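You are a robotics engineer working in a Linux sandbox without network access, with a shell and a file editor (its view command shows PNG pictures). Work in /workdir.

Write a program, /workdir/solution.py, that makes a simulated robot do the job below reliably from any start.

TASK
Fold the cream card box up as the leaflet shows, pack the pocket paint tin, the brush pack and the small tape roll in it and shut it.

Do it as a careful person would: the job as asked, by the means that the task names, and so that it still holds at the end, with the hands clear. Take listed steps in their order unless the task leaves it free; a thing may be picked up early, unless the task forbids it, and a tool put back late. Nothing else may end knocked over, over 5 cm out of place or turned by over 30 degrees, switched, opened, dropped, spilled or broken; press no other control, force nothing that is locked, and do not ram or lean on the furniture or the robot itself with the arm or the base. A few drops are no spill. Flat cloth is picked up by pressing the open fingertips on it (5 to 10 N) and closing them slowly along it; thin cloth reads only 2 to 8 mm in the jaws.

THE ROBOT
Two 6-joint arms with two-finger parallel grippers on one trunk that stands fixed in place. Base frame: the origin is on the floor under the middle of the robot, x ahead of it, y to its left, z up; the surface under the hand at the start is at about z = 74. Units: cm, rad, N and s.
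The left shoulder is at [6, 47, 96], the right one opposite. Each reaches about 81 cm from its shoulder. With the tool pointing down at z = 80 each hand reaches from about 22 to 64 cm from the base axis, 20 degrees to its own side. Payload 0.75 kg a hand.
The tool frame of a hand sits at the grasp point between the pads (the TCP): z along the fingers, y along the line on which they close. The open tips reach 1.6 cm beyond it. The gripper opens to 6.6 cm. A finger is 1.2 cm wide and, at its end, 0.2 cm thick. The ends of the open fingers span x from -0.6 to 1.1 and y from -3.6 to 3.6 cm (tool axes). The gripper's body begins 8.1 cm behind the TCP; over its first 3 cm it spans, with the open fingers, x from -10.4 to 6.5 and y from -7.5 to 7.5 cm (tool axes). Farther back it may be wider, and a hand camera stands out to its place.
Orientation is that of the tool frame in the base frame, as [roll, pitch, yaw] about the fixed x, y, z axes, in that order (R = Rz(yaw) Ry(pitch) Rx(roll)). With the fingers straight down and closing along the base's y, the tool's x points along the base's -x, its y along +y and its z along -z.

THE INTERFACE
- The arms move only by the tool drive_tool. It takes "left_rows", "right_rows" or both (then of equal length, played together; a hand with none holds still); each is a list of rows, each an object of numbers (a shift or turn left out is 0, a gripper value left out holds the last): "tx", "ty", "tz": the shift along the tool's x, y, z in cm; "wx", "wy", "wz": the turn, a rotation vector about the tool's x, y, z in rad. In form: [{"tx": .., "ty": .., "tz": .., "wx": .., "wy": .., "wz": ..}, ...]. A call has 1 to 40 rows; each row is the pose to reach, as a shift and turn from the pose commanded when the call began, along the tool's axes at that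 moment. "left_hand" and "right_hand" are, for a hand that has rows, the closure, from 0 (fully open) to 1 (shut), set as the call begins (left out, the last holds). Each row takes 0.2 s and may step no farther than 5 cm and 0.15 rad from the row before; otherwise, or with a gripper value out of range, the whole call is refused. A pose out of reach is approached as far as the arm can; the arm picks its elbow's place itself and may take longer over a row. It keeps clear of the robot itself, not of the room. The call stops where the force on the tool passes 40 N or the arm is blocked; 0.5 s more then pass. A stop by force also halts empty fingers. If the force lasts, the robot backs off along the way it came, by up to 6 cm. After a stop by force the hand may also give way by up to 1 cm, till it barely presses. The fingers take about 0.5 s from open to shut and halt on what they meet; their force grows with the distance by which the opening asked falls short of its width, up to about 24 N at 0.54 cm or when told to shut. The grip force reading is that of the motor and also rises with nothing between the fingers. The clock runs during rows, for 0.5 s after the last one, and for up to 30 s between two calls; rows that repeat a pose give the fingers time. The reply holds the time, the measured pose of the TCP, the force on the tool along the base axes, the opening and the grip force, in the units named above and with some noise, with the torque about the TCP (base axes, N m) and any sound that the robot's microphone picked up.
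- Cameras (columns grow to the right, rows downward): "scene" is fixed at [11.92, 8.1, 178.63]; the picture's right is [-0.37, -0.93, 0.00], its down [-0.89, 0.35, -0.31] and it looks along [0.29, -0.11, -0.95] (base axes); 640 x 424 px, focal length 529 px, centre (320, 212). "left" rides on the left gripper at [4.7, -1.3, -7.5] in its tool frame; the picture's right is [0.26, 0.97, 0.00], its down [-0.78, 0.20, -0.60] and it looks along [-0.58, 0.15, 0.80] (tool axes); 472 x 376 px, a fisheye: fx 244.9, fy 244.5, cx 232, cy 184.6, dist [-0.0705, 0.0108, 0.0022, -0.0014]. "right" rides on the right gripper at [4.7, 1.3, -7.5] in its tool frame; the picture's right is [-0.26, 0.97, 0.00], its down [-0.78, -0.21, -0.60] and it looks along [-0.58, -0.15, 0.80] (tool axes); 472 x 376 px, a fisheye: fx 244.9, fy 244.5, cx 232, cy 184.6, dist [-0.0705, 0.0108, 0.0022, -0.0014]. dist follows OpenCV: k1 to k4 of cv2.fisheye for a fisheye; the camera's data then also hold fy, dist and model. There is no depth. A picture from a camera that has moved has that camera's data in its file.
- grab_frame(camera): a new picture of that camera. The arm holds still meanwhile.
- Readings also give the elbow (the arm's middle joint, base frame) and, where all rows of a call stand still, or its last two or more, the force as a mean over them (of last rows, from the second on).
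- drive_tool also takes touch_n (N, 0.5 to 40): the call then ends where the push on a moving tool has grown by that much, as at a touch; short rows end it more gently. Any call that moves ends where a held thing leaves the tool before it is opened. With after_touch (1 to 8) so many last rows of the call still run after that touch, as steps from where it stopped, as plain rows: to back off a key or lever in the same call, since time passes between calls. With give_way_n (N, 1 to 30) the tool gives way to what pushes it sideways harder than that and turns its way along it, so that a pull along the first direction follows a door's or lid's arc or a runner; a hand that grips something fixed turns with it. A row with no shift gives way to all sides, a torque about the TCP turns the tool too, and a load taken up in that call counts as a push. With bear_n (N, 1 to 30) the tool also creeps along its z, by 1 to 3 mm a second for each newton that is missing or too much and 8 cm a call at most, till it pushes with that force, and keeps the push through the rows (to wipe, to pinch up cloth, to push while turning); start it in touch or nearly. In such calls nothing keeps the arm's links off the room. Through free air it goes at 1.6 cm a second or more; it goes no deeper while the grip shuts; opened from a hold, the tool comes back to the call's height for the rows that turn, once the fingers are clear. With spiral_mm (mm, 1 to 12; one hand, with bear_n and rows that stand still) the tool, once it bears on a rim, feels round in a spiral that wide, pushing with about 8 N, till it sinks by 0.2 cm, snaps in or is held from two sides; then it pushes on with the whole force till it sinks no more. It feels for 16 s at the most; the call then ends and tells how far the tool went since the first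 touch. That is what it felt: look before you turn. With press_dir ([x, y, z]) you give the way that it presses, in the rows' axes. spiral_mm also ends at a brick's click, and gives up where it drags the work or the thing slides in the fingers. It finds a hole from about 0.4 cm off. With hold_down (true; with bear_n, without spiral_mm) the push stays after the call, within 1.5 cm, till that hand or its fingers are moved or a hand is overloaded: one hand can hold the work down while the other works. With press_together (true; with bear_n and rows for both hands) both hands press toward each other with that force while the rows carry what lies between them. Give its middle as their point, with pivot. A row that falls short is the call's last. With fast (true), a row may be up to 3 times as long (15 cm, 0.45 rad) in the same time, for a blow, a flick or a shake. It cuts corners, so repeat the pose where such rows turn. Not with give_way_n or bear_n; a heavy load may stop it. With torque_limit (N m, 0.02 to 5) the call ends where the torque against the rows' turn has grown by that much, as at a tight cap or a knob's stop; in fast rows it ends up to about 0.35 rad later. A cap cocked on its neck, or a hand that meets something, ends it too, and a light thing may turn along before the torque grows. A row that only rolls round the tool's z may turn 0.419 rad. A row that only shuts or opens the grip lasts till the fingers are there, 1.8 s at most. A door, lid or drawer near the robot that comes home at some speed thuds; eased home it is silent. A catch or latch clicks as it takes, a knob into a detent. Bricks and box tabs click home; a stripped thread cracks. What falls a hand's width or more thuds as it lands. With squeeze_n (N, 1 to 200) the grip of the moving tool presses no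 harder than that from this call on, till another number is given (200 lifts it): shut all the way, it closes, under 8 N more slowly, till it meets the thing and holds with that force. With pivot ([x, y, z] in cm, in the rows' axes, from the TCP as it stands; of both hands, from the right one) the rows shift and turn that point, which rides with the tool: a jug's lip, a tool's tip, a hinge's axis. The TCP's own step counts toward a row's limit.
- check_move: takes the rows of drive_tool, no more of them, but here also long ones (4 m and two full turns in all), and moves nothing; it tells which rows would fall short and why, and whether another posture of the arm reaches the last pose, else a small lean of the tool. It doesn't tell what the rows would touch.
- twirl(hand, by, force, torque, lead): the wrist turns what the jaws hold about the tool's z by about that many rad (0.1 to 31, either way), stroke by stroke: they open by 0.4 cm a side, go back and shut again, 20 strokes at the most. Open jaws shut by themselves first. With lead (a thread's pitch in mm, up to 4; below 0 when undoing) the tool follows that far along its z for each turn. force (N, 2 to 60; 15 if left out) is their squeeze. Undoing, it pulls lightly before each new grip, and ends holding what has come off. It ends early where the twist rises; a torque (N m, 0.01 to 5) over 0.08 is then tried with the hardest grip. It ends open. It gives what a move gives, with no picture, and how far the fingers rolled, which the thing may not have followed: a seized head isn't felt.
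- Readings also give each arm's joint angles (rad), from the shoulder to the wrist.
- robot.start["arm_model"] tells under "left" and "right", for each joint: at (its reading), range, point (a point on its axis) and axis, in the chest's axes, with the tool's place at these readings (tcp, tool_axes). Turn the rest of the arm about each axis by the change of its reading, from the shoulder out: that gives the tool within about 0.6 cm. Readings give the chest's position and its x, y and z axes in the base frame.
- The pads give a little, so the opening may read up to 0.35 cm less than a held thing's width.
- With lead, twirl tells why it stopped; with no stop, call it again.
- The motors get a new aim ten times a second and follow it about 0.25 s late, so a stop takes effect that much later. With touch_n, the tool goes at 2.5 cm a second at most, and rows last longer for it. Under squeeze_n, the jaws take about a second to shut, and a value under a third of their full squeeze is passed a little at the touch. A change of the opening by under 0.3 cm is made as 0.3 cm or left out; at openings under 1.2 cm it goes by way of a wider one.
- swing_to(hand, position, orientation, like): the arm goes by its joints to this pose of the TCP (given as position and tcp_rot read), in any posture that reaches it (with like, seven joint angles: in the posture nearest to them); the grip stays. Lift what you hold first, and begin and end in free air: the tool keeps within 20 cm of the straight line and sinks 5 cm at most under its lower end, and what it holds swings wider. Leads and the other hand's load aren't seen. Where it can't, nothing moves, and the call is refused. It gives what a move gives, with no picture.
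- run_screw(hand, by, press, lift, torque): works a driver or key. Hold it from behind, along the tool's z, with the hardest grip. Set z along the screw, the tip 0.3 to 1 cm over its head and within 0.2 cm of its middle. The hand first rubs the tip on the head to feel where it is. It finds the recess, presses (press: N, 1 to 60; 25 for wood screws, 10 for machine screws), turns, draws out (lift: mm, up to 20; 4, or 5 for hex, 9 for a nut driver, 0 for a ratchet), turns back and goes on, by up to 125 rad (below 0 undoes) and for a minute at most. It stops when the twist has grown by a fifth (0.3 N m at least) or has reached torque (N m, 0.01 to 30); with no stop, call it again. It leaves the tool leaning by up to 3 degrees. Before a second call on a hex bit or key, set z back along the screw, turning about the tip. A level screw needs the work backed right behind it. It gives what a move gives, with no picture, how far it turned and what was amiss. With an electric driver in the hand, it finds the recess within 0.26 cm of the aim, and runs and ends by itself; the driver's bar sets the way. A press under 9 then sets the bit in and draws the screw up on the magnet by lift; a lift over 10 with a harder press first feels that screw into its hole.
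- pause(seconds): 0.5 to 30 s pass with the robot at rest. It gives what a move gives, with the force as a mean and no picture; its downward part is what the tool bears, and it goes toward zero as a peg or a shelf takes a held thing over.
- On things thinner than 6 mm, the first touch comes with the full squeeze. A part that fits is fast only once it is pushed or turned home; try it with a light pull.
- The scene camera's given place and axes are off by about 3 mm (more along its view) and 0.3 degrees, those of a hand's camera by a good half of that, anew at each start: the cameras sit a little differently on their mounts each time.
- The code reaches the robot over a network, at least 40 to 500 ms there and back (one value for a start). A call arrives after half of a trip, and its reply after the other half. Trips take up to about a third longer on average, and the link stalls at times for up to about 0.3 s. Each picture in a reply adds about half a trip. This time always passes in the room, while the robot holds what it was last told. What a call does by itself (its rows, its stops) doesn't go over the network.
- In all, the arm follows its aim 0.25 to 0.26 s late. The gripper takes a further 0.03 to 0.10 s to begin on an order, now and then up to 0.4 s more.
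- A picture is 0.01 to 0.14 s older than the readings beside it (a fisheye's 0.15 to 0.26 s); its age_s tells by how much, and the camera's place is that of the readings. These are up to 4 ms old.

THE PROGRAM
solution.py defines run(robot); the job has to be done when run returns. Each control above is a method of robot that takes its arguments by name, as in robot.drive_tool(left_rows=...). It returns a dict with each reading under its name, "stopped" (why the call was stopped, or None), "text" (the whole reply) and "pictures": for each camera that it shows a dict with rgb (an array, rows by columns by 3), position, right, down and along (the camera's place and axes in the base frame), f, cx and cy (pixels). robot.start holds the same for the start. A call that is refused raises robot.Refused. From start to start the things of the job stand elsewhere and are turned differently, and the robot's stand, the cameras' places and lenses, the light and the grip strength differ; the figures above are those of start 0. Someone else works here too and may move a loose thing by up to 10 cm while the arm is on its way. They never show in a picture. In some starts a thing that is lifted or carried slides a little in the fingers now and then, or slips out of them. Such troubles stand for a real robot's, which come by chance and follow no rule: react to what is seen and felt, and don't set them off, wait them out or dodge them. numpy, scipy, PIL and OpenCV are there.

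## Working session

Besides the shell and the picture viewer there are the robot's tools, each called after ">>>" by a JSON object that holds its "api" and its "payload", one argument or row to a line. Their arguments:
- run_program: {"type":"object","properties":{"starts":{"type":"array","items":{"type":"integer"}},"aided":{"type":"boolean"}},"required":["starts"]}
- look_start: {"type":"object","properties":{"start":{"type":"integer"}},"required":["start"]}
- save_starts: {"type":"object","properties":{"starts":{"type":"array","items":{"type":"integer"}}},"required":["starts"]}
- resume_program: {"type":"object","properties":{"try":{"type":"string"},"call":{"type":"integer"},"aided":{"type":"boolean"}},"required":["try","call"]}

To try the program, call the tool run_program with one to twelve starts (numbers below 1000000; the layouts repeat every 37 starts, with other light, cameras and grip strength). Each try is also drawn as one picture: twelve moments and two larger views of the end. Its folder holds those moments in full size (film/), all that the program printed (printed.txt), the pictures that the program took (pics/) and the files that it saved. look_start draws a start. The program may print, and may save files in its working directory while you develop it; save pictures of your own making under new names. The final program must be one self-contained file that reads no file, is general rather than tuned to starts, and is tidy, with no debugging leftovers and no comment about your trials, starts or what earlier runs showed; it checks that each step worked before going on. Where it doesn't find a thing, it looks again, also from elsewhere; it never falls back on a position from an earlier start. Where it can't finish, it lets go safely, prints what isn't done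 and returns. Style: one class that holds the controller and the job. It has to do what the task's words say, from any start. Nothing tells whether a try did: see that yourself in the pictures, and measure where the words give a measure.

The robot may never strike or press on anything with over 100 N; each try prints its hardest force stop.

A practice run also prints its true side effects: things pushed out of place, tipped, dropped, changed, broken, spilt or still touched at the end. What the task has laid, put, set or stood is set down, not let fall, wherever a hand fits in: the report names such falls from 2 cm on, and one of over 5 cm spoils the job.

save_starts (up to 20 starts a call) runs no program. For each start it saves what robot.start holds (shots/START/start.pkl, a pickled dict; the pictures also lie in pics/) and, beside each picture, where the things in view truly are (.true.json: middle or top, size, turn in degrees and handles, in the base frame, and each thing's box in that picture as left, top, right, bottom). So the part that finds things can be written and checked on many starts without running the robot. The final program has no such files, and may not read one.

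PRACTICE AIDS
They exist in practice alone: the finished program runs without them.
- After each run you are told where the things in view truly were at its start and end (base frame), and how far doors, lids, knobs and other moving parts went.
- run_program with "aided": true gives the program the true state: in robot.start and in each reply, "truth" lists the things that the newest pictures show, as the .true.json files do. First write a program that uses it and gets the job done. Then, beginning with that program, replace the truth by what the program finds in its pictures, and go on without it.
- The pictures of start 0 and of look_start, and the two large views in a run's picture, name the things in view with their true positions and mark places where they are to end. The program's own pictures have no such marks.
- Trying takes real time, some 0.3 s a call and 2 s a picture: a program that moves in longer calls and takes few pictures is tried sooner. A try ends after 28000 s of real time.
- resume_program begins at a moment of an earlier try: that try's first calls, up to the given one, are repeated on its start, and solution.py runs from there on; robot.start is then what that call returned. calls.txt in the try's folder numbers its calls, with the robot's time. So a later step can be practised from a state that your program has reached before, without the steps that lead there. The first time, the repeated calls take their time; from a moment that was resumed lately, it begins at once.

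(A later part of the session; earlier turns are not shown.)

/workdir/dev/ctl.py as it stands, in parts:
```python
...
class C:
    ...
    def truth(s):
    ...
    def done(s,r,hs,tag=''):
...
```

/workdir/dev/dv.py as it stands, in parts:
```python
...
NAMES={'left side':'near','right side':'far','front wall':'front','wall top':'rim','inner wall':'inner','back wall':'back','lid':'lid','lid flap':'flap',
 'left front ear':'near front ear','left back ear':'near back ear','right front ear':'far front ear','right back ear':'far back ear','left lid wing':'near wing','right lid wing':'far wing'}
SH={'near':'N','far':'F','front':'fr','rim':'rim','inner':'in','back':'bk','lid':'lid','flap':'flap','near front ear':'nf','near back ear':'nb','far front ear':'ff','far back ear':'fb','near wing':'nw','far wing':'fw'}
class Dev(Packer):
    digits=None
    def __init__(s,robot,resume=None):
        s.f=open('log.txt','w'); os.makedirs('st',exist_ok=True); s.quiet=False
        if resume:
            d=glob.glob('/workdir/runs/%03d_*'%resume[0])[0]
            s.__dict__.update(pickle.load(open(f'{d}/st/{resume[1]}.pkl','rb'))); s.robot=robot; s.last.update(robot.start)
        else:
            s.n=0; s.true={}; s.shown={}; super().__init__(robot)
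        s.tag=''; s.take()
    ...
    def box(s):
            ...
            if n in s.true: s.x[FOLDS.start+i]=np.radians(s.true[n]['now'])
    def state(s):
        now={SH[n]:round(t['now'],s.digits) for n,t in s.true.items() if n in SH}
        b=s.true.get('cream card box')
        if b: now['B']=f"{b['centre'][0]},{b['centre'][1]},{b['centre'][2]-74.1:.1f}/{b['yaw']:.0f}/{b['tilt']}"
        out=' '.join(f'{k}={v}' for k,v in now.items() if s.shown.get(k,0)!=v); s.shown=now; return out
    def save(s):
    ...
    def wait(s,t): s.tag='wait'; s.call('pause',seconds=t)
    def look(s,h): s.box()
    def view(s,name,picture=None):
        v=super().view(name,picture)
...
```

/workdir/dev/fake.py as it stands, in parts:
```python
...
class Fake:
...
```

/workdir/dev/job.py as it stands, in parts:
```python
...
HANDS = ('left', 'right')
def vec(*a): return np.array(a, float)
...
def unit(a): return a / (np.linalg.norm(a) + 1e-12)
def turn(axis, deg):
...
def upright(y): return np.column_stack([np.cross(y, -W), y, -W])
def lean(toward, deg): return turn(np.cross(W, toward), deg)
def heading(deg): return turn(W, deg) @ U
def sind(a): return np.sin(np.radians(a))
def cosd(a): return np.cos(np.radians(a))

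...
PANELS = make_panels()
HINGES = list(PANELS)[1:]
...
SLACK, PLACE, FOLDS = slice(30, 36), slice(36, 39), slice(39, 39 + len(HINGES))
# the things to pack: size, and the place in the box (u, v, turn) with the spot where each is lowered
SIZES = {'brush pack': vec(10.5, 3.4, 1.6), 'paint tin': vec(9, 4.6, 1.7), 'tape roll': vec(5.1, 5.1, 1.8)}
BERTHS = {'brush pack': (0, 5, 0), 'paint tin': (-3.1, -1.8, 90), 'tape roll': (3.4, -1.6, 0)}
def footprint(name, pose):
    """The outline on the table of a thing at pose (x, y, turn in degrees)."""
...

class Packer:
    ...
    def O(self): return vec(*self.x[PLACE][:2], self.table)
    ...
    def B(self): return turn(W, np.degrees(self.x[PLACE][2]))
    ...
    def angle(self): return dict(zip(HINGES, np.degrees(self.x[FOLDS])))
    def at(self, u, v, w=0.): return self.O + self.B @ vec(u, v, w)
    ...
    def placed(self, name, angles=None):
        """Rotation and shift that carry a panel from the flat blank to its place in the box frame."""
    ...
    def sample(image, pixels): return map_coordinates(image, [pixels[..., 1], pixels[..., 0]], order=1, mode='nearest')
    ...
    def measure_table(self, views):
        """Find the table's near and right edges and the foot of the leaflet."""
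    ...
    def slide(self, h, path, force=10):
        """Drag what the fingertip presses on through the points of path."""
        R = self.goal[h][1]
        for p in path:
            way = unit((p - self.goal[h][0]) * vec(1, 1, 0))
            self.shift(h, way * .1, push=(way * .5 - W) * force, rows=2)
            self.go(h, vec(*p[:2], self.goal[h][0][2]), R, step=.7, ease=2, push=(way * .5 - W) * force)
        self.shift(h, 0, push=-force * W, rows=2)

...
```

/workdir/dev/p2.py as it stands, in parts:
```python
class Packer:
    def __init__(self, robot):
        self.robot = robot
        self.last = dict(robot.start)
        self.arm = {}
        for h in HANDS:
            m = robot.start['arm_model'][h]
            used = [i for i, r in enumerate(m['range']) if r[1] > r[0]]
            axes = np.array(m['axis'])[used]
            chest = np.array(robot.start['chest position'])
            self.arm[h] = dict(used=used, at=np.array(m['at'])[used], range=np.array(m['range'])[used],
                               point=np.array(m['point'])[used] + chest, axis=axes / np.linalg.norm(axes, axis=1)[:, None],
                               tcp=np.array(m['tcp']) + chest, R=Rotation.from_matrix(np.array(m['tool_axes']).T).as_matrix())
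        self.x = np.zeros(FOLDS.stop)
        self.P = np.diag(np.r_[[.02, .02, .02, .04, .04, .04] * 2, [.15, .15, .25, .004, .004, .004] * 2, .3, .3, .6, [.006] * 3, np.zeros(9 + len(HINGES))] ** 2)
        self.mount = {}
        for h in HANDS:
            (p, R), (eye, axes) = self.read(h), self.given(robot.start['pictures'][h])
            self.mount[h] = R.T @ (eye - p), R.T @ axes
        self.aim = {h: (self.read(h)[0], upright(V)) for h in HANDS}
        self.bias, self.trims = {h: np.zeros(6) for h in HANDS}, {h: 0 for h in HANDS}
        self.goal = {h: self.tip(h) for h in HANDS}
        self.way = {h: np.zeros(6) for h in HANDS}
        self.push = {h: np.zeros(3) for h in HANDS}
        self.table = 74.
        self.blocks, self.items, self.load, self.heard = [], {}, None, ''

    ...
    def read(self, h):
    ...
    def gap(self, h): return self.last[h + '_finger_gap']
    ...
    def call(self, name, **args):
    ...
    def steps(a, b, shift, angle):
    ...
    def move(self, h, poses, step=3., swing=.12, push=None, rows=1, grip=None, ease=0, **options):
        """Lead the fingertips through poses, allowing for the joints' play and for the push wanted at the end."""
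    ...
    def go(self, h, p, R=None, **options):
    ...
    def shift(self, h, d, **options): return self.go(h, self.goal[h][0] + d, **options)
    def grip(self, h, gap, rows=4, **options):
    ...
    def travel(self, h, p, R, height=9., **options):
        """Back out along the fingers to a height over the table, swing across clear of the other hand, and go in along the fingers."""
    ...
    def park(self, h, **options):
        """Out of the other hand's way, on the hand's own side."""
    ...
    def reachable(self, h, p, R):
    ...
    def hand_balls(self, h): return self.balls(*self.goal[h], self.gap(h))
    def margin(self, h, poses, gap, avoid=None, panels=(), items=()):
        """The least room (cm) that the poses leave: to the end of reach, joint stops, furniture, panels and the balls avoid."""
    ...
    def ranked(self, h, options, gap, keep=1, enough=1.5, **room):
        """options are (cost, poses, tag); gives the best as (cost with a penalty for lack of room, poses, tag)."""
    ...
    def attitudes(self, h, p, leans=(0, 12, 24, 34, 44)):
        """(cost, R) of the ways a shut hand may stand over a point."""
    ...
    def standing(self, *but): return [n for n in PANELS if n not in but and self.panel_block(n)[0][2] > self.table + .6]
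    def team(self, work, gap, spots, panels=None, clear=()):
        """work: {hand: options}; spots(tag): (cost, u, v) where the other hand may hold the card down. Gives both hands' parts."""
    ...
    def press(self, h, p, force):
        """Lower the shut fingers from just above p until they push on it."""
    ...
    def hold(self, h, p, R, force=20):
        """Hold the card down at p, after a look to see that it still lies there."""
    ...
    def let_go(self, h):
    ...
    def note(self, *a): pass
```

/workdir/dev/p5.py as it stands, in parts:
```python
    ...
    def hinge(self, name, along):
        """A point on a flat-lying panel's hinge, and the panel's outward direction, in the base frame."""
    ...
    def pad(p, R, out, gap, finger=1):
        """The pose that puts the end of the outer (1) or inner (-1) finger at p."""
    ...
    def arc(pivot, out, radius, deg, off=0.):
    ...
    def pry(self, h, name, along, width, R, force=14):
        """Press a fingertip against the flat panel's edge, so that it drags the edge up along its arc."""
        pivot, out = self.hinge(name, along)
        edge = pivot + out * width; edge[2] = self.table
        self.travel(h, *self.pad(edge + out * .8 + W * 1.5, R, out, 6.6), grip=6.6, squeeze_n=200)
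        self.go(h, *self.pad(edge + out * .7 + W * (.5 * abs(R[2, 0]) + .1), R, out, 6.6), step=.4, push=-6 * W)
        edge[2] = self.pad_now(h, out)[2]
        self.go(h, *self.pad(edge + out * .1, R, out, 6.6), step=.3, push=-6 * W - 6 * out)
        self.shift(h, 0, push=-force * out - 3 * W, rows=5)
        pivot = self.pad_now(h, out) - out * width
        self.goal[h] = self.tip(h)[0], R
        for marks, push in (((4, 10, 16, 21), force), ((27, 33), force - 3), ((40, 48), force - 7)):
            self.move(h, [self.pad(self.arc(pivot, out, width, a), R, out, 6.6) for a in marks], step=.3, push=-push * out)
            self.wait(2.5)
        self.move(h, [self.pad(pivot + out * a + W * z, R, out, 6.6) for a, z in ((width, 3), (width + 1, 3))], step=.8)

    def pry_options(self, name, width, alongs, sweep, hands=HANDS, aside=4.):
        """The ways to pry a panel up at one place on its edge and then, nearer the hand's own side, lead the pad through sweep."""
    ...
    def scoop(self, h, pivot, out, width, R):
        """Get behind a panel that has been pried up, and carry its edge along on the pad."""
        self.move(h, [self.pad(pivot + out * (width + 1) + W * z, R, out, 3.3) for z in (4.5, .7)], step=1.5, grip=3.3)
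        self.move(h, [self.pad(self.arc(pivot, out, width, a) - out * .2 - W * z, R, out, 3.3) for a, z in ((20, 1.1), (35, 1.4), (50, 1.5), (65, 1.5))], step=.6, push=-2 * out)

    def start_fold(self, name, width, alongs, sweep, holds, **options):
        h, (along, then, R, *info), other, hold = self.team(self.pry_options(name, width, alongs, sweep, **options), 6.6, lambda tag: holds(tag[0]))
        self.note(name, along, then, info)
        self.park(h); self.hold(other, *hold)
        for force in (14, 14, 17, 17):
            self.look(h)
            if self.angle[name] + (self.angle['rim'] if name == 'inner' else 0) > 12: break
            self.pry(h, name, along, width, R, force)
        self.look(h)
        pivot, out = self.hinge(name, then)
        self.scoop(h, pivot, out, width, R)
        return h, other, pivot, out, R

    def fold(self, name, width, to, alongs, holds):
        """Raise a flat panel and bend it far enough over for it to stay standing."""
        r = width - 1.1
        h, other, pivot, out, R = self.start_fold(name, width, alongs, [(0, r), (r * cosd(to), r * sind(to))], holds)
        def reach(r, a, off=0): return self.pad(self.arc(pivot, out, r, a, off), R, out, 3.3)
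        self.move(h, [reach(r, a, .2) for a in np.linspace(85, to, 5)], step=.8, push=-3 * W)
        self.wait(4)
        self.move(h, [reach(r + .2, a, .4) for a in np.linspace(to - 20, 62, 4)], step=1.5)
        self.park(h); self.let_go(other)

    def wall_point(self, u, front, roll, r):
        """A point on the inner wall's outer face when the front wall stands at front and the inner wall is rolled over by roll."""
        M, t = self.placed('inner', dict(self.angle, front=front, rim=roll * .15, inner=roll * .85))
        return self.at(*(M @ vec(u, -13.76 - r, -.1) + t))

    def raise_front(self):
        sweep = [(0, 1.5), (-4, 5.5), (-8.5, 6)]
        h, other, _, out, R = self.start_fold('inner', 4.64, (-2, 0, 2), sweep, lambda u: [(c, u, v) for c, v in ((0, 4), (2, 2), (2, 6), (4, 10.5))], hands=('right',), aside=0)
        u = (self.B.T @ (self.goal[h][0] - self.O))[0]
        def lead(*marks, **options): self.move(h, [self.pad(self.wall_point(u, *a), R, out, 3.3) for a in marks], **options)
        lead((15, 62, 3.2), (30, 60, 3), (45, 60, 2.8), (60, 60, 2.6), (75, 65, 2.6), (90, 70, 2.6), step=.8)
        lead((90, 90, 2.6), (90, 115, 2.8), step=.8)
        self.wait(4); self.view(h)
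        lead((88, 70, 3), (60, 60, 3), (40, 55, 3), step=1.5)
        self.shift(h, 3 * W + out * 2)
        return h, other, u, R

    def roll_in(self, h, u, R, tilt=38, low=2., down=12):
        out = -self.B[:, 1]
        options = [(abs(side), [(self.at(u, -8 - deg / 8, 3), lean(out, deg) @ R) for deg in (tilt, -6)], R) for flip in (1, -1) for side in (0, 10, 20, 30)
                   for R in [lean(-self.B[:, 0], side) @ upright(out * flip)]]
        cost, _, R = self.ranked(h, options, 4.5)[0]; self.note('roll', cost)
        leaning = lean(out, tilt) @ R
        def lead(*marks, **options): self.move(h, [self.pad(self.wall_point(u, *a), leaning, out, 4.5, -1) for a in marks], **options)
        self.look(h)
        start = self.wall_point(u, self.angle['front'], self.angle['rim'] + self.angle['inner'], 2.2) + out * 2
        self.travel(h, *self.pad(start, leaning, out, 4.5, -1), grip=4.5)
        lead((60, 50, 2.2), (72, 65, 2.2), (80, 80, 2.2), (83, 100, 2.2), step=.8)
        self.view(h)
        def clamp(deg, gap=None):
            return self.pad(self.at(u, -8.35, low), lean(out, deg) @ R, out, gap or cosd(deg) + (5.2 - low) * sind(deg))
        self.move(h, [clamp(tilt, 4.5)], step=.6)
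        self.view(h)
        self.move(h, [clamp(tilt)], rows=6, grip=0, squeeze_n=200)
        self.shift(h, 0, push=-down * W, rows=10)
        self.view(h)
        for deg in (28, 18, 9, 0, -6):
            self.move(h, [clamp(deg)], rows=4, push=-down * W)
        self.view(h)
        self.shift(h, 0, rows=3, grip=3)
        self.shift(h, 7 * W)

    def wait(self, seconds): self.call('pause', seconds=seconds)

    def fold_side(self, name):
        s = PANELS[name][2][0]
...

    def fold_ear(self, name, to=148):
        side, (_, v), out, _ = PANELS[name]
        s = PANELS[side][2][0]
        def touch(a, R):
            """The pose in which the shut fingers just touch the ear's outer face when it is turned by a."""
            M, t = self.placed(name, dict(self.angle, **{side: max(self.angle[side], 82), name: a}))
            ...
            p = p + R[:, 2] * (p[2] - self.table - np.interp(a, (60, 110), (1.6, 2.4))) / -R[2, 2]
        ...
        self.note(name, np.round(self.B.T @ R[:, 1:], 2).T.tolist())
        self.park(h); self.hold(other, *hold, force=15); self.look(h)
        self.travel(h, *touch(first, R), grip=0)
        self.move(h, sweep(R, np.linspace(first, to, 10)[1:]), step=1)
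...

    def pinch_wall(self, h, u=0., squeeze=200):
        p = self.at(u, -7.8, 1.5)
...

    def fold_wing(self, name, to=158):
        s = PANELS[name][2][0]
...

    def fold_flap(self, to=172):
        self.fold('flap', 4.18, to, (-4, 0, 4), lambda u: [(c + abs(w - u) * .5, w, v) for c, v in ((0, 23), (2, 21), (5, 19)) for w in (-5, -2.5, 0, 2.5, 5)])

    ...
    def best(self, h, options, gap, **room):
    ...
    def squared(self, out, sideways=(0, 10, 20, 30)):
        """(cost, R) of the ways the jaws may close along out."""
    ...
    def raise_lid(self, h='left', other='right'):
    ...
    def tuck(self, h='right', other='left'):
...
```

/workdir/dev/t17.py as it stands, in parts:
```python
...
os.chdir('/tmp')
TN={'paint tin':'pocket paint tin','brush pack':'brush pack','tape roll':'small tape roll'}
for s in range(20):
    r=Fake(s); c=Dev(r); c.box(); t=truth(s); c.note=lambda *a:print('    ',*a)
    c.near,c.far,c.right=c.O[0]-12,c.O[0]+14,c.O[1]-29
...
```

```bash
cd /workdir/dev; cat > p4.py <<'E'
    # ---- moving things about
    def slide(self, h, path, force=10):
        """Drag what the fingertip presses on through the points of path."""
        R, z = self.goal[h][1], self.goal[h][0][2]
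        way = unit((path[0] - self.goal[h][0]) * vec(1, 1, 0))
        self.shift(h, way * .1, push=(way * .35 - W) * force, rows=2)
        self.move(h, [(vec(*p[:2], z), R) for p in path], step=.7, ease=2, push=(way * .35 - W) * force)
        self.shift(h, 0, push=-force * W, rows=2)

    def presser(self, hands, spots, path, avoid=None):
        """Hand, point and attitude for pressing on one of spots (cost, u, v) and following path(point)."""
        ways = []
        for h in hands:
            balls = self.hand_balls(HANDS[h == 'left']) if avoid is None else avoid
            options = [(extra + c, [(p, R)], (h, p, R)) for extra, u, v in spots for p in [self.at(u, v, .3)] if min(p[0], path(p)[-1][0]) > self.near + 2
                       for c, R in self.attitudes(h, p)]
            ways += [(cost + 20 * max(0, 1 - self.margin(h, [(x, R) for x in path(p)], 0, balls)), (h, p, R))
                     for cost, _, (_, p, R) in self.ranked(h, options, 0, keep=40, avoid=balls, panels=self.standing())]
        self.note('presser', round(min(w[0] for w in ways)))
        return min(ways, key=lambda w: w[0])[1]

    def turn_box(self):
        """Pin one end of the blank with the right hand and swing the other round with the left."""
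        yaw = np.degrees(self.x[PLACE][2])
        _, pin, R = self.presser(['right'], [(0, 0, -15.5), (4, 0, -10.6)], lambda p: [p])
        def path(p): return [pin + turn(W, -a) @ (p - pin) for a in np.linspace(0, yaw, 6)[1:]]
        spots = [(0, u, 10.6) for u in (-11, 11)] + [(3, u, 22) for u in (-10.3, 10.3)] + [(10, 0, 10.6)]
        _, p, S = self.presser(['left'], spots, path, self.balls(pin, R, 0))
        self.hold('right', pin, R, 7); self.hold('left', p, S, 14)
        self.slide('left', path(self.goal['left'][0]), 14)
        self.let_go('left'); self.let_go('right')

    def drag_box(self, to):
        flat = [(0, 0, 10.6), (3, 0, 16)] + [(0, 0, v) for v in (-3, 2)] * (not self.packed) + [(1, 0, -10.6)] * bool(self.angle['front'] < 5)
        h, p, R = self.presser(HANDS, flat, lambda p: [p + to - self.O])
        self.hold(h, p, R, 10)
        self.slide(h, [self.goal[h][0] + to - self.O])
        self.let_go(h)

    def place_box(self, x, y):
        """Bring the box to a place on the table, square to its edges."""
        to = vec(x, y, self.table)
        def askew(): return abs(np.degrees(self.x[PLACE][2])) > (3.5 if self.angle['near'] < 5 else 12) and self.angle['front'] < 5
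        self.attempt('moving the box into reach', lambda: not askew() and np.linalg.norm(to - self.O) < 1.3,
                     lambda: self.turn_box() if askew() else self.drag_box(to), 8)

    def box_track(self, places):
        """The outlines that the box's panels cover as it is turned square and dragged through places."""
        pin = self.at(0, -15.5); yaw = np.degrees(self.x[PLACE][2])
        poses = [(pin + turn(W, -a) @ (self.O - pin), yaw - a) for a in np.linspace(0, yaw, 4)]
        for x, y in places: poses += [(p, 0) for p in np.linspace(poses[-1][0], vec(x, y, 0), 8)]
        shapes = [(np.column_stack([p[3], np.zeros(len(p[3]))]) @ R.T + t) for n, p in PANELS.items() for R, t in [self.placed(n)]]
        return [(shape @ turn(W, a).T + p)[:, :2] for p, a in poses for shape in shapes]

    def room_map(self, outlines):
        """A function that tells how far points on the table lie from the outlines."""
        image = np.ones((400, 400), np.uint8)
        for outline in outlines: cv2.fillPoly(image, [np.int32((outline + [0, 55]) * 4 * 16)], 0, shift=4)
        distance = cv2.distanceTransform(image, cv2.DIST_L2, 5) / 4
        return lambda points: self.sample(distance, (points + [0, 55]) * 4)

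    def parking(self, name, items, room, reach, spacing):
        """The nearest pose for a thing, lying along x, that room finds clear and that keeps its distance from the other things."""
        places = np.dstack(np.meshgrid(np.arange(self.near, self.far, .5), np.arange(self.right, self.right + 22, .5))).reshape(-1, 2)
        half = SIZES[name][:2] / 2
        shape = places[:, None] + np.dstack(np.meshgrid(np.linspace(-1, 1, 7), np.linspace(-1, 1, 3))).reshape(-1, 2) * half
        others = self.room_map([footprint(n, p) for n, p in items.items() if n != name])
        fingers = places[:, None] + [[0, half[1] + 1], [0, -half[1] - 1]]
        good = ((room(shape).min(1) > 0) & (others(shape).min(1) > spacing) & (others(fingers).min(1) > 1.8) & (places - half > [self.near + .6, self.right + .6]).all(1)
                & (np.linalg.norm(places - self.arm['right']['point'][1][:2], axis=1) < reach))
        if good.any(): return vec(*min(places[good], key=lambda p: np.linalg.norm(p - items[name][:2]) - min(p[1] - half[1] - self.right, 2)), 0)

    def plan_room(self, xs):
        """Choose where the box is folded, and the new places of the things that lie in the way."""
        plans = []
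        for y in np.arange(min(3, self.right + 37.5), 18):
            pry = [footprint('tape roll', vec(xs[-1], y - 19.5, 0))]
            distance = self.room_map(self.box_track([(x, y) for x in xs]) + pry)
            for order in itertools.permutations(self.items):
                items, moves = dict(self.items), []
                for name in order:
                    outline = footprint(name, items[name])
                    if distance(np.linspace(outline, np.roll(outline, 1, 0), 6)).min() > 1.3: continue
                    items[name] = self.parking(name, items, lambda p: distance(p) - 1.9, 61, 1.3)
                    if items[name] is None: break
                    moves.append((name, items[name]))
                else: plans.append((y * 1.5 + max(y - 7, 0) * 3 + sum(4 + np.linalg.norm((p - self.items[n])[:2]) * .2 for n, p in moves), y, moves))
            if plans and y > min(p[1] for p in plans) + 4: break
        if not plans: raise RuntimeError('there is no room to fold the box')
        return min(plans, key=lambda p: p[0])[1:]

    def look_down(self, x, y, height):
        R = upright(V); self.travel('right', self.reachable('right', vec(x, y, self.table + height), R), R, grip=6.6); self.wait(.5)
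        return self.view('right')

    def find(self, name):
        """Look for a thing, first where it was seen last and then from other places."""
        posts = [(self.near + dx, self.right + dy, 16) for dx, dy in ((6, 9), (22, 8), (34, 4), (12, 22), (26, 20))]
        for i, post in enumerate([None] + posts):
            if post is None and name not in self.items:
                pose = self.spot(self.view('scene'), name)
                if pose is None: continue
                self.items[name] = pose
            x, y, z = post or (*self.items[name][:2] - [7, 0], 12)
            view = self.look_down(max(x, 22), y, z)
            poses = {n: self.spot(view, n) for n in SIZES}
            self.items.update({n: p for n, p in poses.items() if p is not None})
            if poses[name] is not None: return
        raise RuntimeError(f'the {name} is not to be seen')

    def grasps(self, name, to, rise):
        """(cost, poses, tag) of the ways to take a thing and bring it to a pose."""
        pose, round_ = self.items[name], name == 'tape roll'
        for spin, tip, cant in itertools.product(range(0, 360, 30) if round_ else (0, 180), (0, 12, -12, 23, -23, 33, -33), (0, 6, -6)):
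            G = turn(W, spin) @ lean(U, tip) @ lean(V, cant) @ upright(V)
            for change in range(-120, 121, 30) if round_ else (to[2] - pose[2] + 90) % 180 - 90 + vec(0, 180, -180):
                def poses(G=G, change=change):
                    return [(vec(*(pose + (to - pose) * t)[:2], self.table + .5 + .5 * abs(G[2, 0]) + z), turn(W, pose[2] + change * t) @ G)
                            for t, z in ((0, 0), (0, rise), (.33, rise), (.67, rise), (1, rise), (1, .3 * (rise > 4)))]
                yield abs(tip) * .4 + abs(cant) * 1.5 + abs(change) * .02, poses, (G, change)

    def fetch(self, name):
        """Slide a thing that can't be taken where it lies to a better place."""
        h, p = 'right', vec(*self.items[name][:2], self.table + SIZES[name][2])
        room = self.room_map(self.box_track([])[:len(PANELS)] + [footprint(n, x) for n, x in self.items.items() if n != name])
        outline = footprint(name, self.items[name]); outline = np.linspace(outline, np.roll(outline, 1, 0), 5).reshape(-1, 2)
        def merit(d):
            clear = [room(outline + d[:2] * t).min() for t in np.linspace(0, 1, 8)]
            if min(clear) < min(clear[0], 1) - .1 or (outline + d[:2] < [self.near + .6, self.right + .6]).any(): return -np.inf
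            return min(clear[-1], 3.5) * 3 - max(np.linalg.norm((p + d - self.arm[h]['point'][1])[:2]), 55) - np.linalg.norm(d) * .1
        d = max((heading(a) * r for a in range(0, 360, 15) for r in range(2, 17)), key=merit)
        if np.isinf(merit(d)): raise RuntimeError(f'the {name} is hemmed in')
        R = self.best(h, [(c, [(p, R), (p + d, R)], R) for c, R in self.attitudes(h, p)], 0, panels=self.standing())
        self.travel(h, p - 7 * R[:, 2], R, grip=6.6)
        p = vec(*self.confirm(name)[:2], p[2])
        self.grip(h, 0, rows=1, squeeze_n=200)
        self.press(h, p, 7); self.slide(h, [p + d], 7); self.let_go(h)

    def confirm(self, name):
        self.wait(.5)
        pose, known = self.spot(self.view('right'), name), self.items[name]
        if pose is None: raise InterruptedError(f'the {name} is not under the hand')
        pose[2] = known[2] + (pose[2] - known[2] + 90) % 180 - 90
        self.items[name] = pose
        if np.linalg.norm((pose - known) * [1, 1, .1]) > 1.5: raise InterruptedError(f'the {name} has moved')
        return pose

    def carry(self, name, to, rise, then=np.zeros(3)):
        """Take a thing, lift it by rise, lower it at to, slide it on by then and let it go."""
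        h, width = 'right', SIZES[name][1]
        opening = min(width + 1.9, 6.6)
        cost, poses, (G, change) = self.ranked(h, self.grasps(name, to, rise), width + .8, enough=.6, panels=self.standing(), items=set(self.items) - {name})[0]
        self.note('grasp', name, round(cost), np.round(G[:, 2], 2), round(change))
        if cost > 45: return self.fetch(name)
        (p, R), known = poses[0], self.items[name]
        self.travel(h, p - 7.5 * R[:, 2], R, grip=6.6, squeeze_n=200)
        pose = self.confirm(name)
        p, R = vec(*pose[:2], p[2]), turn(W, pose[2] - known[2]) @ R
        self.move(h, [(p - 3 * R[:, 2], R), (p, R)], step=.9, ease=2, grip=opening)
        self.grip(h, 0, rows=10, squeeze_n=8)
        if abs(self.gap(h) - width + .15) > .6: raise InterruptedError(f'the {name} is not in the fingers')
        self.load = name
        self.shift(h, rise * W, step=1.5)
        self.move(h, poses[2:5], step=2., ease=2)
        if self.gap(h) < width - .8: raise InterruptedError(f'the {name} has slipped')
        self.go(h, poses[5][0] + W * .5, step=1., ease=2)
        if then.any(): self.shift(h, then, step=.6, ease=2)
        self.shift(h, -.6 * W, step=.25, push=-1. * W)
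        self.load = None
        self.grip(h, min(width + .7, 6.6), squeeze_n=200)
        self.shift(h, -8 * self.goal[h][1][:, 2], step=1.5)
        self.items[name] = vec(*(to + then)[:2], to[2])

    def make_room(self, xs):
        """Put aside what lies in the box's way; gives the y at which it is to be folded."""
        for _ in range(9):
            y, moves = self.plan_room(xs)
            self.note('room', y, moves)
            if not moves: return y
            try: self.carry(*moves[0], 2.4)
            except InterruptedError as why: self.back_off(why)
            self.find(moves[0][0])
        raise RuntimeError('making room for the box')

    def lies_packed(self, name):
        x, y, yaw = self.items[name]; u, v = ((footprint(name, self.items[name]) - self.O[:2]) @ self.B[:2, :2]).T
        return np.abs(u).max() < 7.2 and v.min() > -6.9 and v.max() < 7.4

    def pack(self, name):
        def put():
            u, v, yaw = BERTHS[name]; short = 2 * (name == 'brush pack')
            self.carry(name, vec(*self.at(u, v - short)[:2], yaw + np.degrees(self.x[PLACE][2])), 6, self.B[:, 1] * short)
        self.find(name)
        self.attempt(f'packing the {name}', lambda: self.lies_packed(name), put, 6, lambda: (self.survey(), self.find(name)))
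        self.packed.append(name)

E
python3 - <<'E'
s=open('p5.py').read()
def cut(s,a,b): return s[:s.index(a)],s[s.index(b):]
a,b=cut(s,"    def start_fold(","    def wall_point(")
s=a+'''    def start_fold(self, name, width, alongs, sweep, holds, **options):
        """Hold the card, and get the other hand's finger behind a panel; gives both hands, the hinge and the finger's attitude."""
        h, (along, then, R, *info), other, hold = self.team(self.pry_options(name, width, alongs, sweep, **options), 6.6, lambda tag: holds(tag[0]))
        self.note(name, along, then, info)
        self.park(h); self.hold(other, *hold)
        for force in (14, 14, 17, 17, 0):
            pivot, out = self.hinge(name, along)
            self.travel(h, *self.pad(pivot + out * (width + 2) + 7 * W, R, out, 6.6), grip=6.6, height=7, squeeze_n=200)
            self.look(h, name)
            if self.angle[name] + sum(self.angle[n] for n in ('rim', 'front') if name == 'inner') > 12: break
            if not force: raise InterruptedError(f'the {name} panel stays flat')
            self.pry(h, name, along, width, R, force)
        pivot, out = self.hinge(name, then)
        self.scoop(h, pivot, out, width, R)
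        return h, other, pivot, out, R

    def fold(self, name, width, to, alongs, holds, force=3):
        """Raise a flat panel and bend it far enough over for it to stay standing."""
        r = width - 1.1
        h, other, pivot, out, R = self.start_fold(name, width, alongs, [(0, r), (r * cosd(to), r * sind(to))], holds)
        def reach(r, a, off=0): return self.pad(self.arc(pivot, out, r, a, off), R, out, 3.3)
        self.move(h, [reach(r, a, .2) for a in np.linspace(85, to, 5)], step=.8, push=-force * W * (to > 120))
        self.wait(4)
        self.move(h, [reach(r + .2, a, .4) for a in np.linspace(to - 20, to * .6 - 28, 4)], step=1.5)
        self.park(h); self.let_go(other)

'''+b
s=s.replace("self.travel(h, *self.pad(edge + out * .8 + W * 1.5, R, out, 6.6), grip=6.6, squeeze_n=200)","self.go(h, *self.pad(edge + out * .8 + W * 1.5, R, out, 6.6), step=1.5, ease=2)")
s=s.replace("for z in (4.5, .7)], step=1.5, grip=3.3)","for z in (6, .7)], step=1.5, grip=3.3)")
a,b=cut(s,"    def raise_front(","    def fold_ear(")
s=a+'''    def raise_front(self):
        """Stand the front wall up and break the crease of the inner wall."""
        sweep = [(0, 1.5), (-4, 5.5), (-8.5, 6)]
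        h, other, _, out, R = self.start_fold('inner', 4.64, (-2, 0, 2), sweep, self.base_spots, hands=('right',), aside=0)
        u = (self.B.T @ (self.goal[h][0] - self.O))[0]
        def lead(*marks, **options): self.move(h, [self.pad(self.wall_point(u, *a), R, out, 3.3) for a in marks], **options)
        lead((15, 62, 3.2), (30, 60, 3), (45, 60, 2.8), (60, 60, 2.6), (75, 65, 2.6), (90, 70, 2.6), (90, 90, 2.6), (90, 115, 2.8), step=.8)
        self.wait(4)
        lead((88, 70, 3), (60, 60, 3), (40, 55, 3), step=1.5)
        self.shift(h, 3 * W + out * 2)
        self.park(h); self.let_go(other)

    @staticmethod
    def base_spots(_): return [(c, 0, v) for c, v in ((0, 4), (2, 2), (2, 6), (4, 10.5))]

    def roll_in(self, h='right', other='left'):
        """Comb the inner wall down with the open jaws, pinch the double wall, and press its ridge till the tabs click."""
        out = -self.B[:, 1]
        def pinch(u, R): return self.at(u, -7.75, 1.3), R
        work = {h: [(c * .5 + abs(u), [(self.at(u, -15, 7), lean(out, 10) @ R, 4.4), (self.at(u, -6.5, 5), lean(out, 10) @ R, 4.4), (*pinch(u, R), 1.5)], (u, R))
                    for u in (0, -1.5) for c, R in self.squared(out, (0, 8, 16, 24))]}
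        _, (u, R), _, hold = self.team(work, 4.4, self.base_spots)
        presses = [(abs(way) * .05 + abs(deg - 38) * .3 + abs(abs(w) - 6), [(self.at(w, -7.65, 5.3), S), (self.at(w, -7.65, 5.3) - 5 * S[:, 2], S)], (w, S))
                   for w in (-7, -6, -5, 5, 6, 7) for deg in (28, 35, 42) for way in range(-60, 91, 15) for flip in (1, -1)
                   for S in [lean(turn(W, way) @ -out, deg) @ upright(self.B[:, 0] * flip)]]
        w, S = self.best(other, presses, 0, avoid=self.balls(*pinch(u, R), 1.5), panels=['near', 'far']); self.note('ridge', u, w, np.round(self.B.T @ S[:, 2], 2), np.round(self.B.T @ R[:, 2], 2))
        self.park(h); self.hold(other, *hold)
        def lead(p, gap, tilt): return self.pad(p, lean(out, tilt) @ R, out, gap, -1)
        self.travel(h, *lead(self.at(u, -16, 10), 4.4, 10), grip=6.6, squeeze_n=200)
        self.look(h, 'front')
        front, roll = self.angle['front'], self.angle['rim'] + self.angle['inner']
        marks = [(f, max(roll, r), 2.8) for f, r in ((front, 0), (front + 15, 50), (80, 62), (88, 75))] + [(89, max(roll + 8, 92), 3.2)]
        self.move(h, [lead(self.wall_point(u, *marks[0]) + out * 1.5 + W * .7, 4.4, 10)], grip=4.4, step=1.5)
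        self.move(h, [lead(self.wall_point(u, *m), 4.4, 10) for m in marks], step=.8)
        for roll, tilt in ((108, 10), (122, 10), (134, 8), (145, 6), (156, 3), (168, 0)):
            if roll < marks[-1][1]: continue
            p = self.wall_point(u, 90, roll, 3.3); gap = max((self.at(u, -8.45) - p) @ out / cosd(tilt), 1.5)
            self.move(h, [lead(p, gap, tilt)], grip=gap, rows=4, step=.5, push=-3 * W)
        self.go(h, *pinch(u, R), step=.4)
        self.grip(h, 0, rows=6, squeeze_n=12); self.grip(h, 0, squeeze_n=3)
        self.note('pinch', self.gap(h))
        if not .5 < self.gap(h) < 1.6: raise InterruptedError('the double wall is not in the fingers')
        self.let_go(other)
        p, _ = self.tip(h); ridge = self.at(w, (self.B.T @ (p - self.O))[1] + .08, 5.3)
        self.travel(other, ridge + 3 * W, S, grip=0); self.go(other, ridge + .9 * W, step=.6)
        self.heard = ''
        for force, squeeze in ((8, 0), (16, 0), (21, 0), (21, 8), (24, 2), (27, 12), (27, 2)):
            if squeeze: self.grip(h, 0, rows=6, squeeze_n=squeeze)
            self.go(other, ridge, push=-force * W, rows=5); self.wait(1)
            if 'click' in self.heard or self.tip(other)[0][2] < ridge[2] - 1: break
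        self.grip(h, 1.3, rows=6)
        self.go(other, ridge - .15 * W, push=-20 * W, rows=5); self.wait(2)
        self.grip(h, 3, squeeze_n=200)
        self.go(other, ridge + 3 * W, step=.6); self.shift(h, 7 * W)

    def wait(self, seconds): self.call('pause', seconds=seconds)

    def fold_side(self, name, to):
        s = PANELS[name][2][0]
        self.fold(name, 4.95, to, (-5.5, -3, 0, 3, 5.5), lambda v: [(c, -s * u, v) for c, u in ((0, 3), (1, 5), (0, 1), (1, -1))], 5)

'''+b
s=s.replace("def fold_ear(self, name, to=148)","def fold_ear(self, name, to)")
s=s.replace("""self.hold(other, *hold, force=15); self.look(h)
        self.travel(h, *touch(first, R), grip=0)""","""self.hold(other, *hold, force=15)
        self.travel(h, *touch(first, R), grip=0)""")
a,b=cut(s,"    def pinch_wall(","    def fold_wing(")
s=a+b
s=s.replace("def fold_wing(self, name, to=158)","def fold_wing(self, name, to)").replace("def fold_flap(self, to=172)","def fold_flap(self, name, to)")
open('p5.py','w').write(s)
s=open('p2.py').read()
s=s.replace("self.blocks, self.items, self.load, self.heard = [], {}, None, ''","self.blocks, self.items, self.packed, self.load, self.heard = [], {}, [], None, ''")
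open('p2.py','w').write(s)
E
cat > p6.py <<'E'

    # ---- the job
    def look(self, h, *names): self.view(h)

    def survey(self, *names):
        for h in sorted(HANDS, key=lambda h: self.goal[h][0][2], reverse=True): self.park(h)
        self.wait(.5)
        return [self.view(n) for n in ('scene', *HANDS)]

    def back_off(self, why):
        """Set down what is held, and draw both hands back along their fingers."""
        self.note('BACK OFF', why)
        load, self.load = self.load, None
        for h in HANDS[::-1]:
            try:
                if load and h == 'right' and self.gap(h) > 1: self.go(h, vec(*self.goal[h][0][:2], self.table + 1), step=.5, touch_n=12)
            except InterruptedError: pass
            try:
                if self.goal[h][0][2] > self.table + 25: continue
                if self.gap(h) > .15: self.shift(h, 0, grip=self.gap(h) + 1.2, rows=4, squeeze_n=200)
                self.shift(h, -3 * self.goal[h][1][:, 2] + 4 * W, step=1.)
            except InterruptedError: pass

    def attempt(self, what, done, act, tries=4, check=None):
        """Act and look until a step is done."""
        for _ in range(tries):
            if done(): return
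            self.note('==', what)
            try: act()
            except InterruptedError as why: self.back_off(why)
            (check or self.survey)()
        if not done(): raise RuntimeError(what)

    def crease(self, name, fold, over, least):
        """Bend a panel over by more each time, until it stays at the least angle."""
        def act():
            nonlocal over
            if self.angle[name] > .6 * least: over = min(over + (least + 4 - self.angle[name]), 176)
            fold(name, over)
        self.attempt(f'folding the {name} panel', lambda: self.angle[name] > least, act, check=lambda: self.survey(name))

    def get_bearings(self):
        self.near, self.far, self.right = self.O[0] - 12, self.O[0] + 14, self.O[1] - 29
        views = [self.look_down(x, self.O[1] - dy, 18) for x, dy in ((40, 30), (24, 24))] + self.survey()
        for _ in range(2): self.measure_table(views)
        for view in views[::-1]:
            poses = {n: self.spot(view, n) for n in SIZES}
            self.items.update({n: p for n, p in poses.items() if p is not None})
        for name in SIZES:
            if name not in self.items: self.find(name)
        self.out, self.home = max(self.near + 16.8, 38), max(self.near + 10, 38)
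        if self.out < self.home + 3: self.home = self.out

    def fold_walls(self):
        y = self.make_room((self.out, self.home))
        self.survey()
        for side, x in (('near', self.out), ('far', self.home)):
            self.place_box(x, y)
            self.crease(side, self.fold_side, 153, 78)
        for name in HINGES:
            if 'ear' in name: self.crease(name, self.fold_ear, *((148, 66) if 'front' in name else (167, 88.5)))
        self.place_box(self.home, y)

    def fold_front(self):
        def locked(): return self.angle['front'] > 82 and self.angle['rim'] + self.angle['inner'] > 168
        self.attempt('folding the front wall', locked, lambda: self.roll_in() if self.angle['front'] > 35 else self.raise_front(), 7, lambda: self.survey('front'))

    def pack_all(self):
        for name in SIZES: self.find(name)
        clear = [y + 11.8 for name, pose in self.items.items() for x, y in footprint(name, pose) if abs(x - self.home) < 13]
        self.place_box(self.home, min(max(self.right + 10.5, -7, *clear), self.O[1]))
        for name in SIZES: self.pack(name)

    def fold_lid(self):
        y = max(self.right + 9.5, -7)
        self.place_box(max(self.near + 15.6, self.home), y)
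        for name in ('near wing', 'far wing'): self.crease(name, self.fold_wing, 168, 89)
        self.place_box(self.home, y)
        self.crease('flap', self.fold_flap, 114, 52)

    def shut_lid(self):
        def act(): self.raise_lid(); self.tuck()
        self.attempt('shutting the lid', lambda: self.angle['back'] > 83 and self.angle['back'] + self.angle['lid'] > 175, act, 4, lambda: self.survey('back'))
E
python3 - <<'E'
s=open('dv.py').read()
s=s.replace("    def look(s,h): s.box()\n","""    def look(s,h,*n):
        s.wait(.5); s.view(h); O=s.O; s.box()
        if np.linalg.norm(O-s.O)>2.5: raise InterruptedError('the box has moved')
    def survey(s,*n):
        s.tag='SURVEY'; v=super().survey(*n); s.box(); s.note('STATE',s.state(True)); return v
    def spot(s,v,name):
        p=super().spot(v,name); t=s.true.get(TN[name])
        if p is not None and t: s.note('spot',name,v['name'],np.round(p,1),'err',np.round(p[:2]-t['centre'][:2],1),round((p[2]-t['yaw']+90)%180-90) if name[0]!='t' else '', 'tilt',t['tilt']) if np.hypot(*(p[:2]-t['centre'][:2]))>.3 or t['tilt']>2 else 0
        return p
    def go_on(s,steps):
        try:
            for n in steps.split(): s.note('#####',n,s.n); s.save(); getattr(s,n)()
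            print('DONE')
        except RuntimeError as e: print('FAILED',e); s.note('FAILED',e)
        print(s.state(True))
""")
s=s.replace("class Dev(Packer):","TN={'paint tin':'pocket paint tin','brush pack':'brush pack','tape roll':'small tape roll'}\nALL='begin get_bearings fold_walls fold_front pack_all fold_lid shut_lid'\nclass Dev(Packer):")
s=s.replace("    def state(s):\n","    def state(s,full=False):\n        if full: s.shown={}\n")
s=s.replace("s.last.update(robot.start)\n","s.last.update(robot.start)\n            for k,v in dict(items={},packed=[],load=None,heard='').items(): s.__dict__.setdefault(k,v)\n",1)
open('dv.py','w').write(s)
E
./mk; cat > t18.py <<'E'
from fake import *
import os,time
os.chdir('/tmp')
TAB={0:(20.5,-27),1:(20.5,-27),2:(20.5,-27),3:(20.5,-22),4:(20.5,-27),5:(25.5,-22),6:(25.5,-27),7:(20.5,-17),8:(20.5,-27),9:(25.5,-22),10:(30.5,-22),11:(20.5,-27),12:(20.5,-37),13:(20.5,-37),14:(20.5,-27),15:(25.5,-17),16:(20.5,-32),17:(20.5,-27),18:(25.5,-32),19:(30.5,-32)}
for s in range(20):
    r=Fake(s); c=Dev(r); c.box(); t=truth(s); c.near,c.right=TAB[s]; c.far=c.near+39
    c.items={n:vec(*t[TN[n]]['centre'][:2],t[TN[n]]['yaw']*(n[0]!='t')) for n in SIZES}
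    out,home=max(c.near+16.8,38),max(c.near+10,38); t0=time.time()
    y,moves=c.plan_room((out,home)); m=f'{s} {TAB[s]} y={y} {time.time()-t0:.1f}s'
    for n,p in moves:
        t0=time.time(); cost=c.ranked('right',c.grasps(n,p,2.4),SIZES[n][1]+.8,enough=.6,items=set(c.items)-{n})[0][0]
        m+=f' | {n[:5]} {c.items[n][:2].round()}->{p[:2]} c{cost:.0f} {time.time()-t0:.1f}s'; c.items[n]=p
    clear = [y + 11.8 for name, pose in c.items.items() for x, y in footprint(name, pose) if abs(x - home) < 13]
    c.x[PLACE]=home,min(max(c.right + 10.5, -7, *clear),y),0
    for i,n in enumerate(HINGES):
        if n in('front','rim','inner','near','far') or 'ear' in n[4:]: c.x[FOLDS.start+i]=np.pi/2
    m+=f' || pack y={c.O[1]:.1f}'
    for n in SIZES:
        u,v,yaw=BERTHS[n]; to=vec(*c.at(u,v-2*(n[0]=='b'))[:2],yaw); t0=time.time()
        m+=' %.0f(%.0fs)'%(c.ranked('right',c.grasps(n,to,6),SIZES[n][1]+.8,enough=.6,panels=c.standing(),items=set(c.items)-{n})[0][0],time.time()-t0); c.items[n]=vec(*c.at(u,v)[:2],yaw)
    print(m)
E
python3 t18.py
```

```text
0 (20.5, -27) y=4 0.4s | brush [ 38. -21.]->[ 38.5 -22. ] c1 0.0s || pack y=-4.1 0(0s) 5(0s) 0(0s)
1 (20.5, -27) y=3 0.7s | paint [ 35. -21.]->[ 35.  -23.5] c1 0.0s | tape  [ 50. -10.]->[ 56.  -12.5] c5 0.3s || pack y=-7.0 1(0s) 2(0s) 5(0s)
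2 (20.5, -27) y=4 0.5s | brush [ 40. -17.]->[ 40. -22.] c1 0.0s || pack y=-3.6 0(0s) 1(0s) 0(0s)
3 (20.5, -22) y=3 0.8s | brush [34. -6.]->[ 48.  -19.5] c0 0.0s | tape  [ 34. -15.]->[ 25.  -15.5] c0 0.0s || pack y=-1.2 0(0s) 23(0s) 0(0s)
4 (20.5, -27) y=6 0.7s | brush [ 42. -20.]->[ 42.5 -20. ] c1 0.0s || pack y=-1.6 0(0s) 201(0s) 0(0s)
5 (25.5, -22) y=6 1.2s | paint [ 53. -10.]->[ 57.5 -15. ] c11 0.0s | brush [35. -9.]->[ 46. -19.] c0 0.0s || pack y=-2.5 0(0s) 7(0s) 0(0s)
6 (25.5, -27) y=3 0.8s | brush [ 49. -20.]->[ 49.  -19.5] c1 0.0s | tape  [ 36. -17.]->[ 31.  -20.5] c0 0.0s || pack y=-6.0 0(0s) 7(0s) 0(0s)
7 (20.5, -17) y=10 1.8s | brush [34.  1.]->[ 28.  -12.5] c0 0.0s | tape  [38. -9.]->[ 45.  -13.5] c0 0.0s | paint [53. -8.]->[53.  -8.5] c11 0.0s || pack y=5.6 20(0s) 7(0s) 5(0s)
8 (20.5, -27) y=5 0.6s | paint [ 49. -17.]->[ 48.5 -18. ] c1 0.0s || pack y=-2.4 2(0s) 2(0s) 0(0s)
9 (25.5, -22) y=6 1.1s | brush [ 47. -13.]->[ 46.5 -18.5] c2 0.0s | tape  [ 35. -14.]->[ 31.  -17.5] c0 0.0s || pack y=-3.1 0(0s) 5(0s) 0(0s)
10 (30.5, -22) y=8 1.4s | brush [50. -9.]->[ 50.5 -14.5] c2 0.0s | paint [60. -8.]->[ 39.  -18.5] c136 0.2s || pack y=-1.0 5(0s) 2(0s) 5(0s)
11 (20.5, -27) y=4 0.5s | brush [ 40. -15.]->[ 40.5 -22. ] c1 0.0s || pack y=-6.8 0(0s) 12(0s) 0(0s)
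12 (20.5, -37) y=0.5 0.5s | paint [ 41. -30.]->[ 40.5 -29.5] c1 0.0s || pack y=-7.0 2(0s) 2(0s) 0(0s)
13 (20.5, -37) y=0.5 0.1s || pack y=-7.0 1(0s) 6(0s) 0(0s)
14 (20.5, -27) y=7 0.7s | paint [ 36. -15.]->[ 36.5 -19.5] c1 0.0s || pack y=3.0 12(0s) 2(0s) 5(0s)
15 (25.5, -17) y=12 1.8s | paint [38. -8.]->[ 46.  -12.5] c2 0.0s | brush [57. -3.]->[ 57.5 -14.5] c238 0.2s || pack y=1.6 5(0s) 2(0s) 2(0s)
16 (20.5, -32) y=7 0.5s || pack y=-1.5 2(0s) 0(0s) 0(0s)
17 (20.5, -27) y=3 0.6s | brush [ 45. -19.]->[ 46. -22.] c1 0.0s | tape  [ 35. -15.]->[ 31.  -20.5] c0 0.0s || pack y=-6.1 0(0s) 2(0s) 0(0s)
18 (25.5, -32) y=4 0.1s || pack y=-7.0 6(0s) 18(0s) 0(0s)
19 (30.5, -32) y=7 0.3s || pack y=-1.8 5(0s) 1(0s) 0(0s)
```

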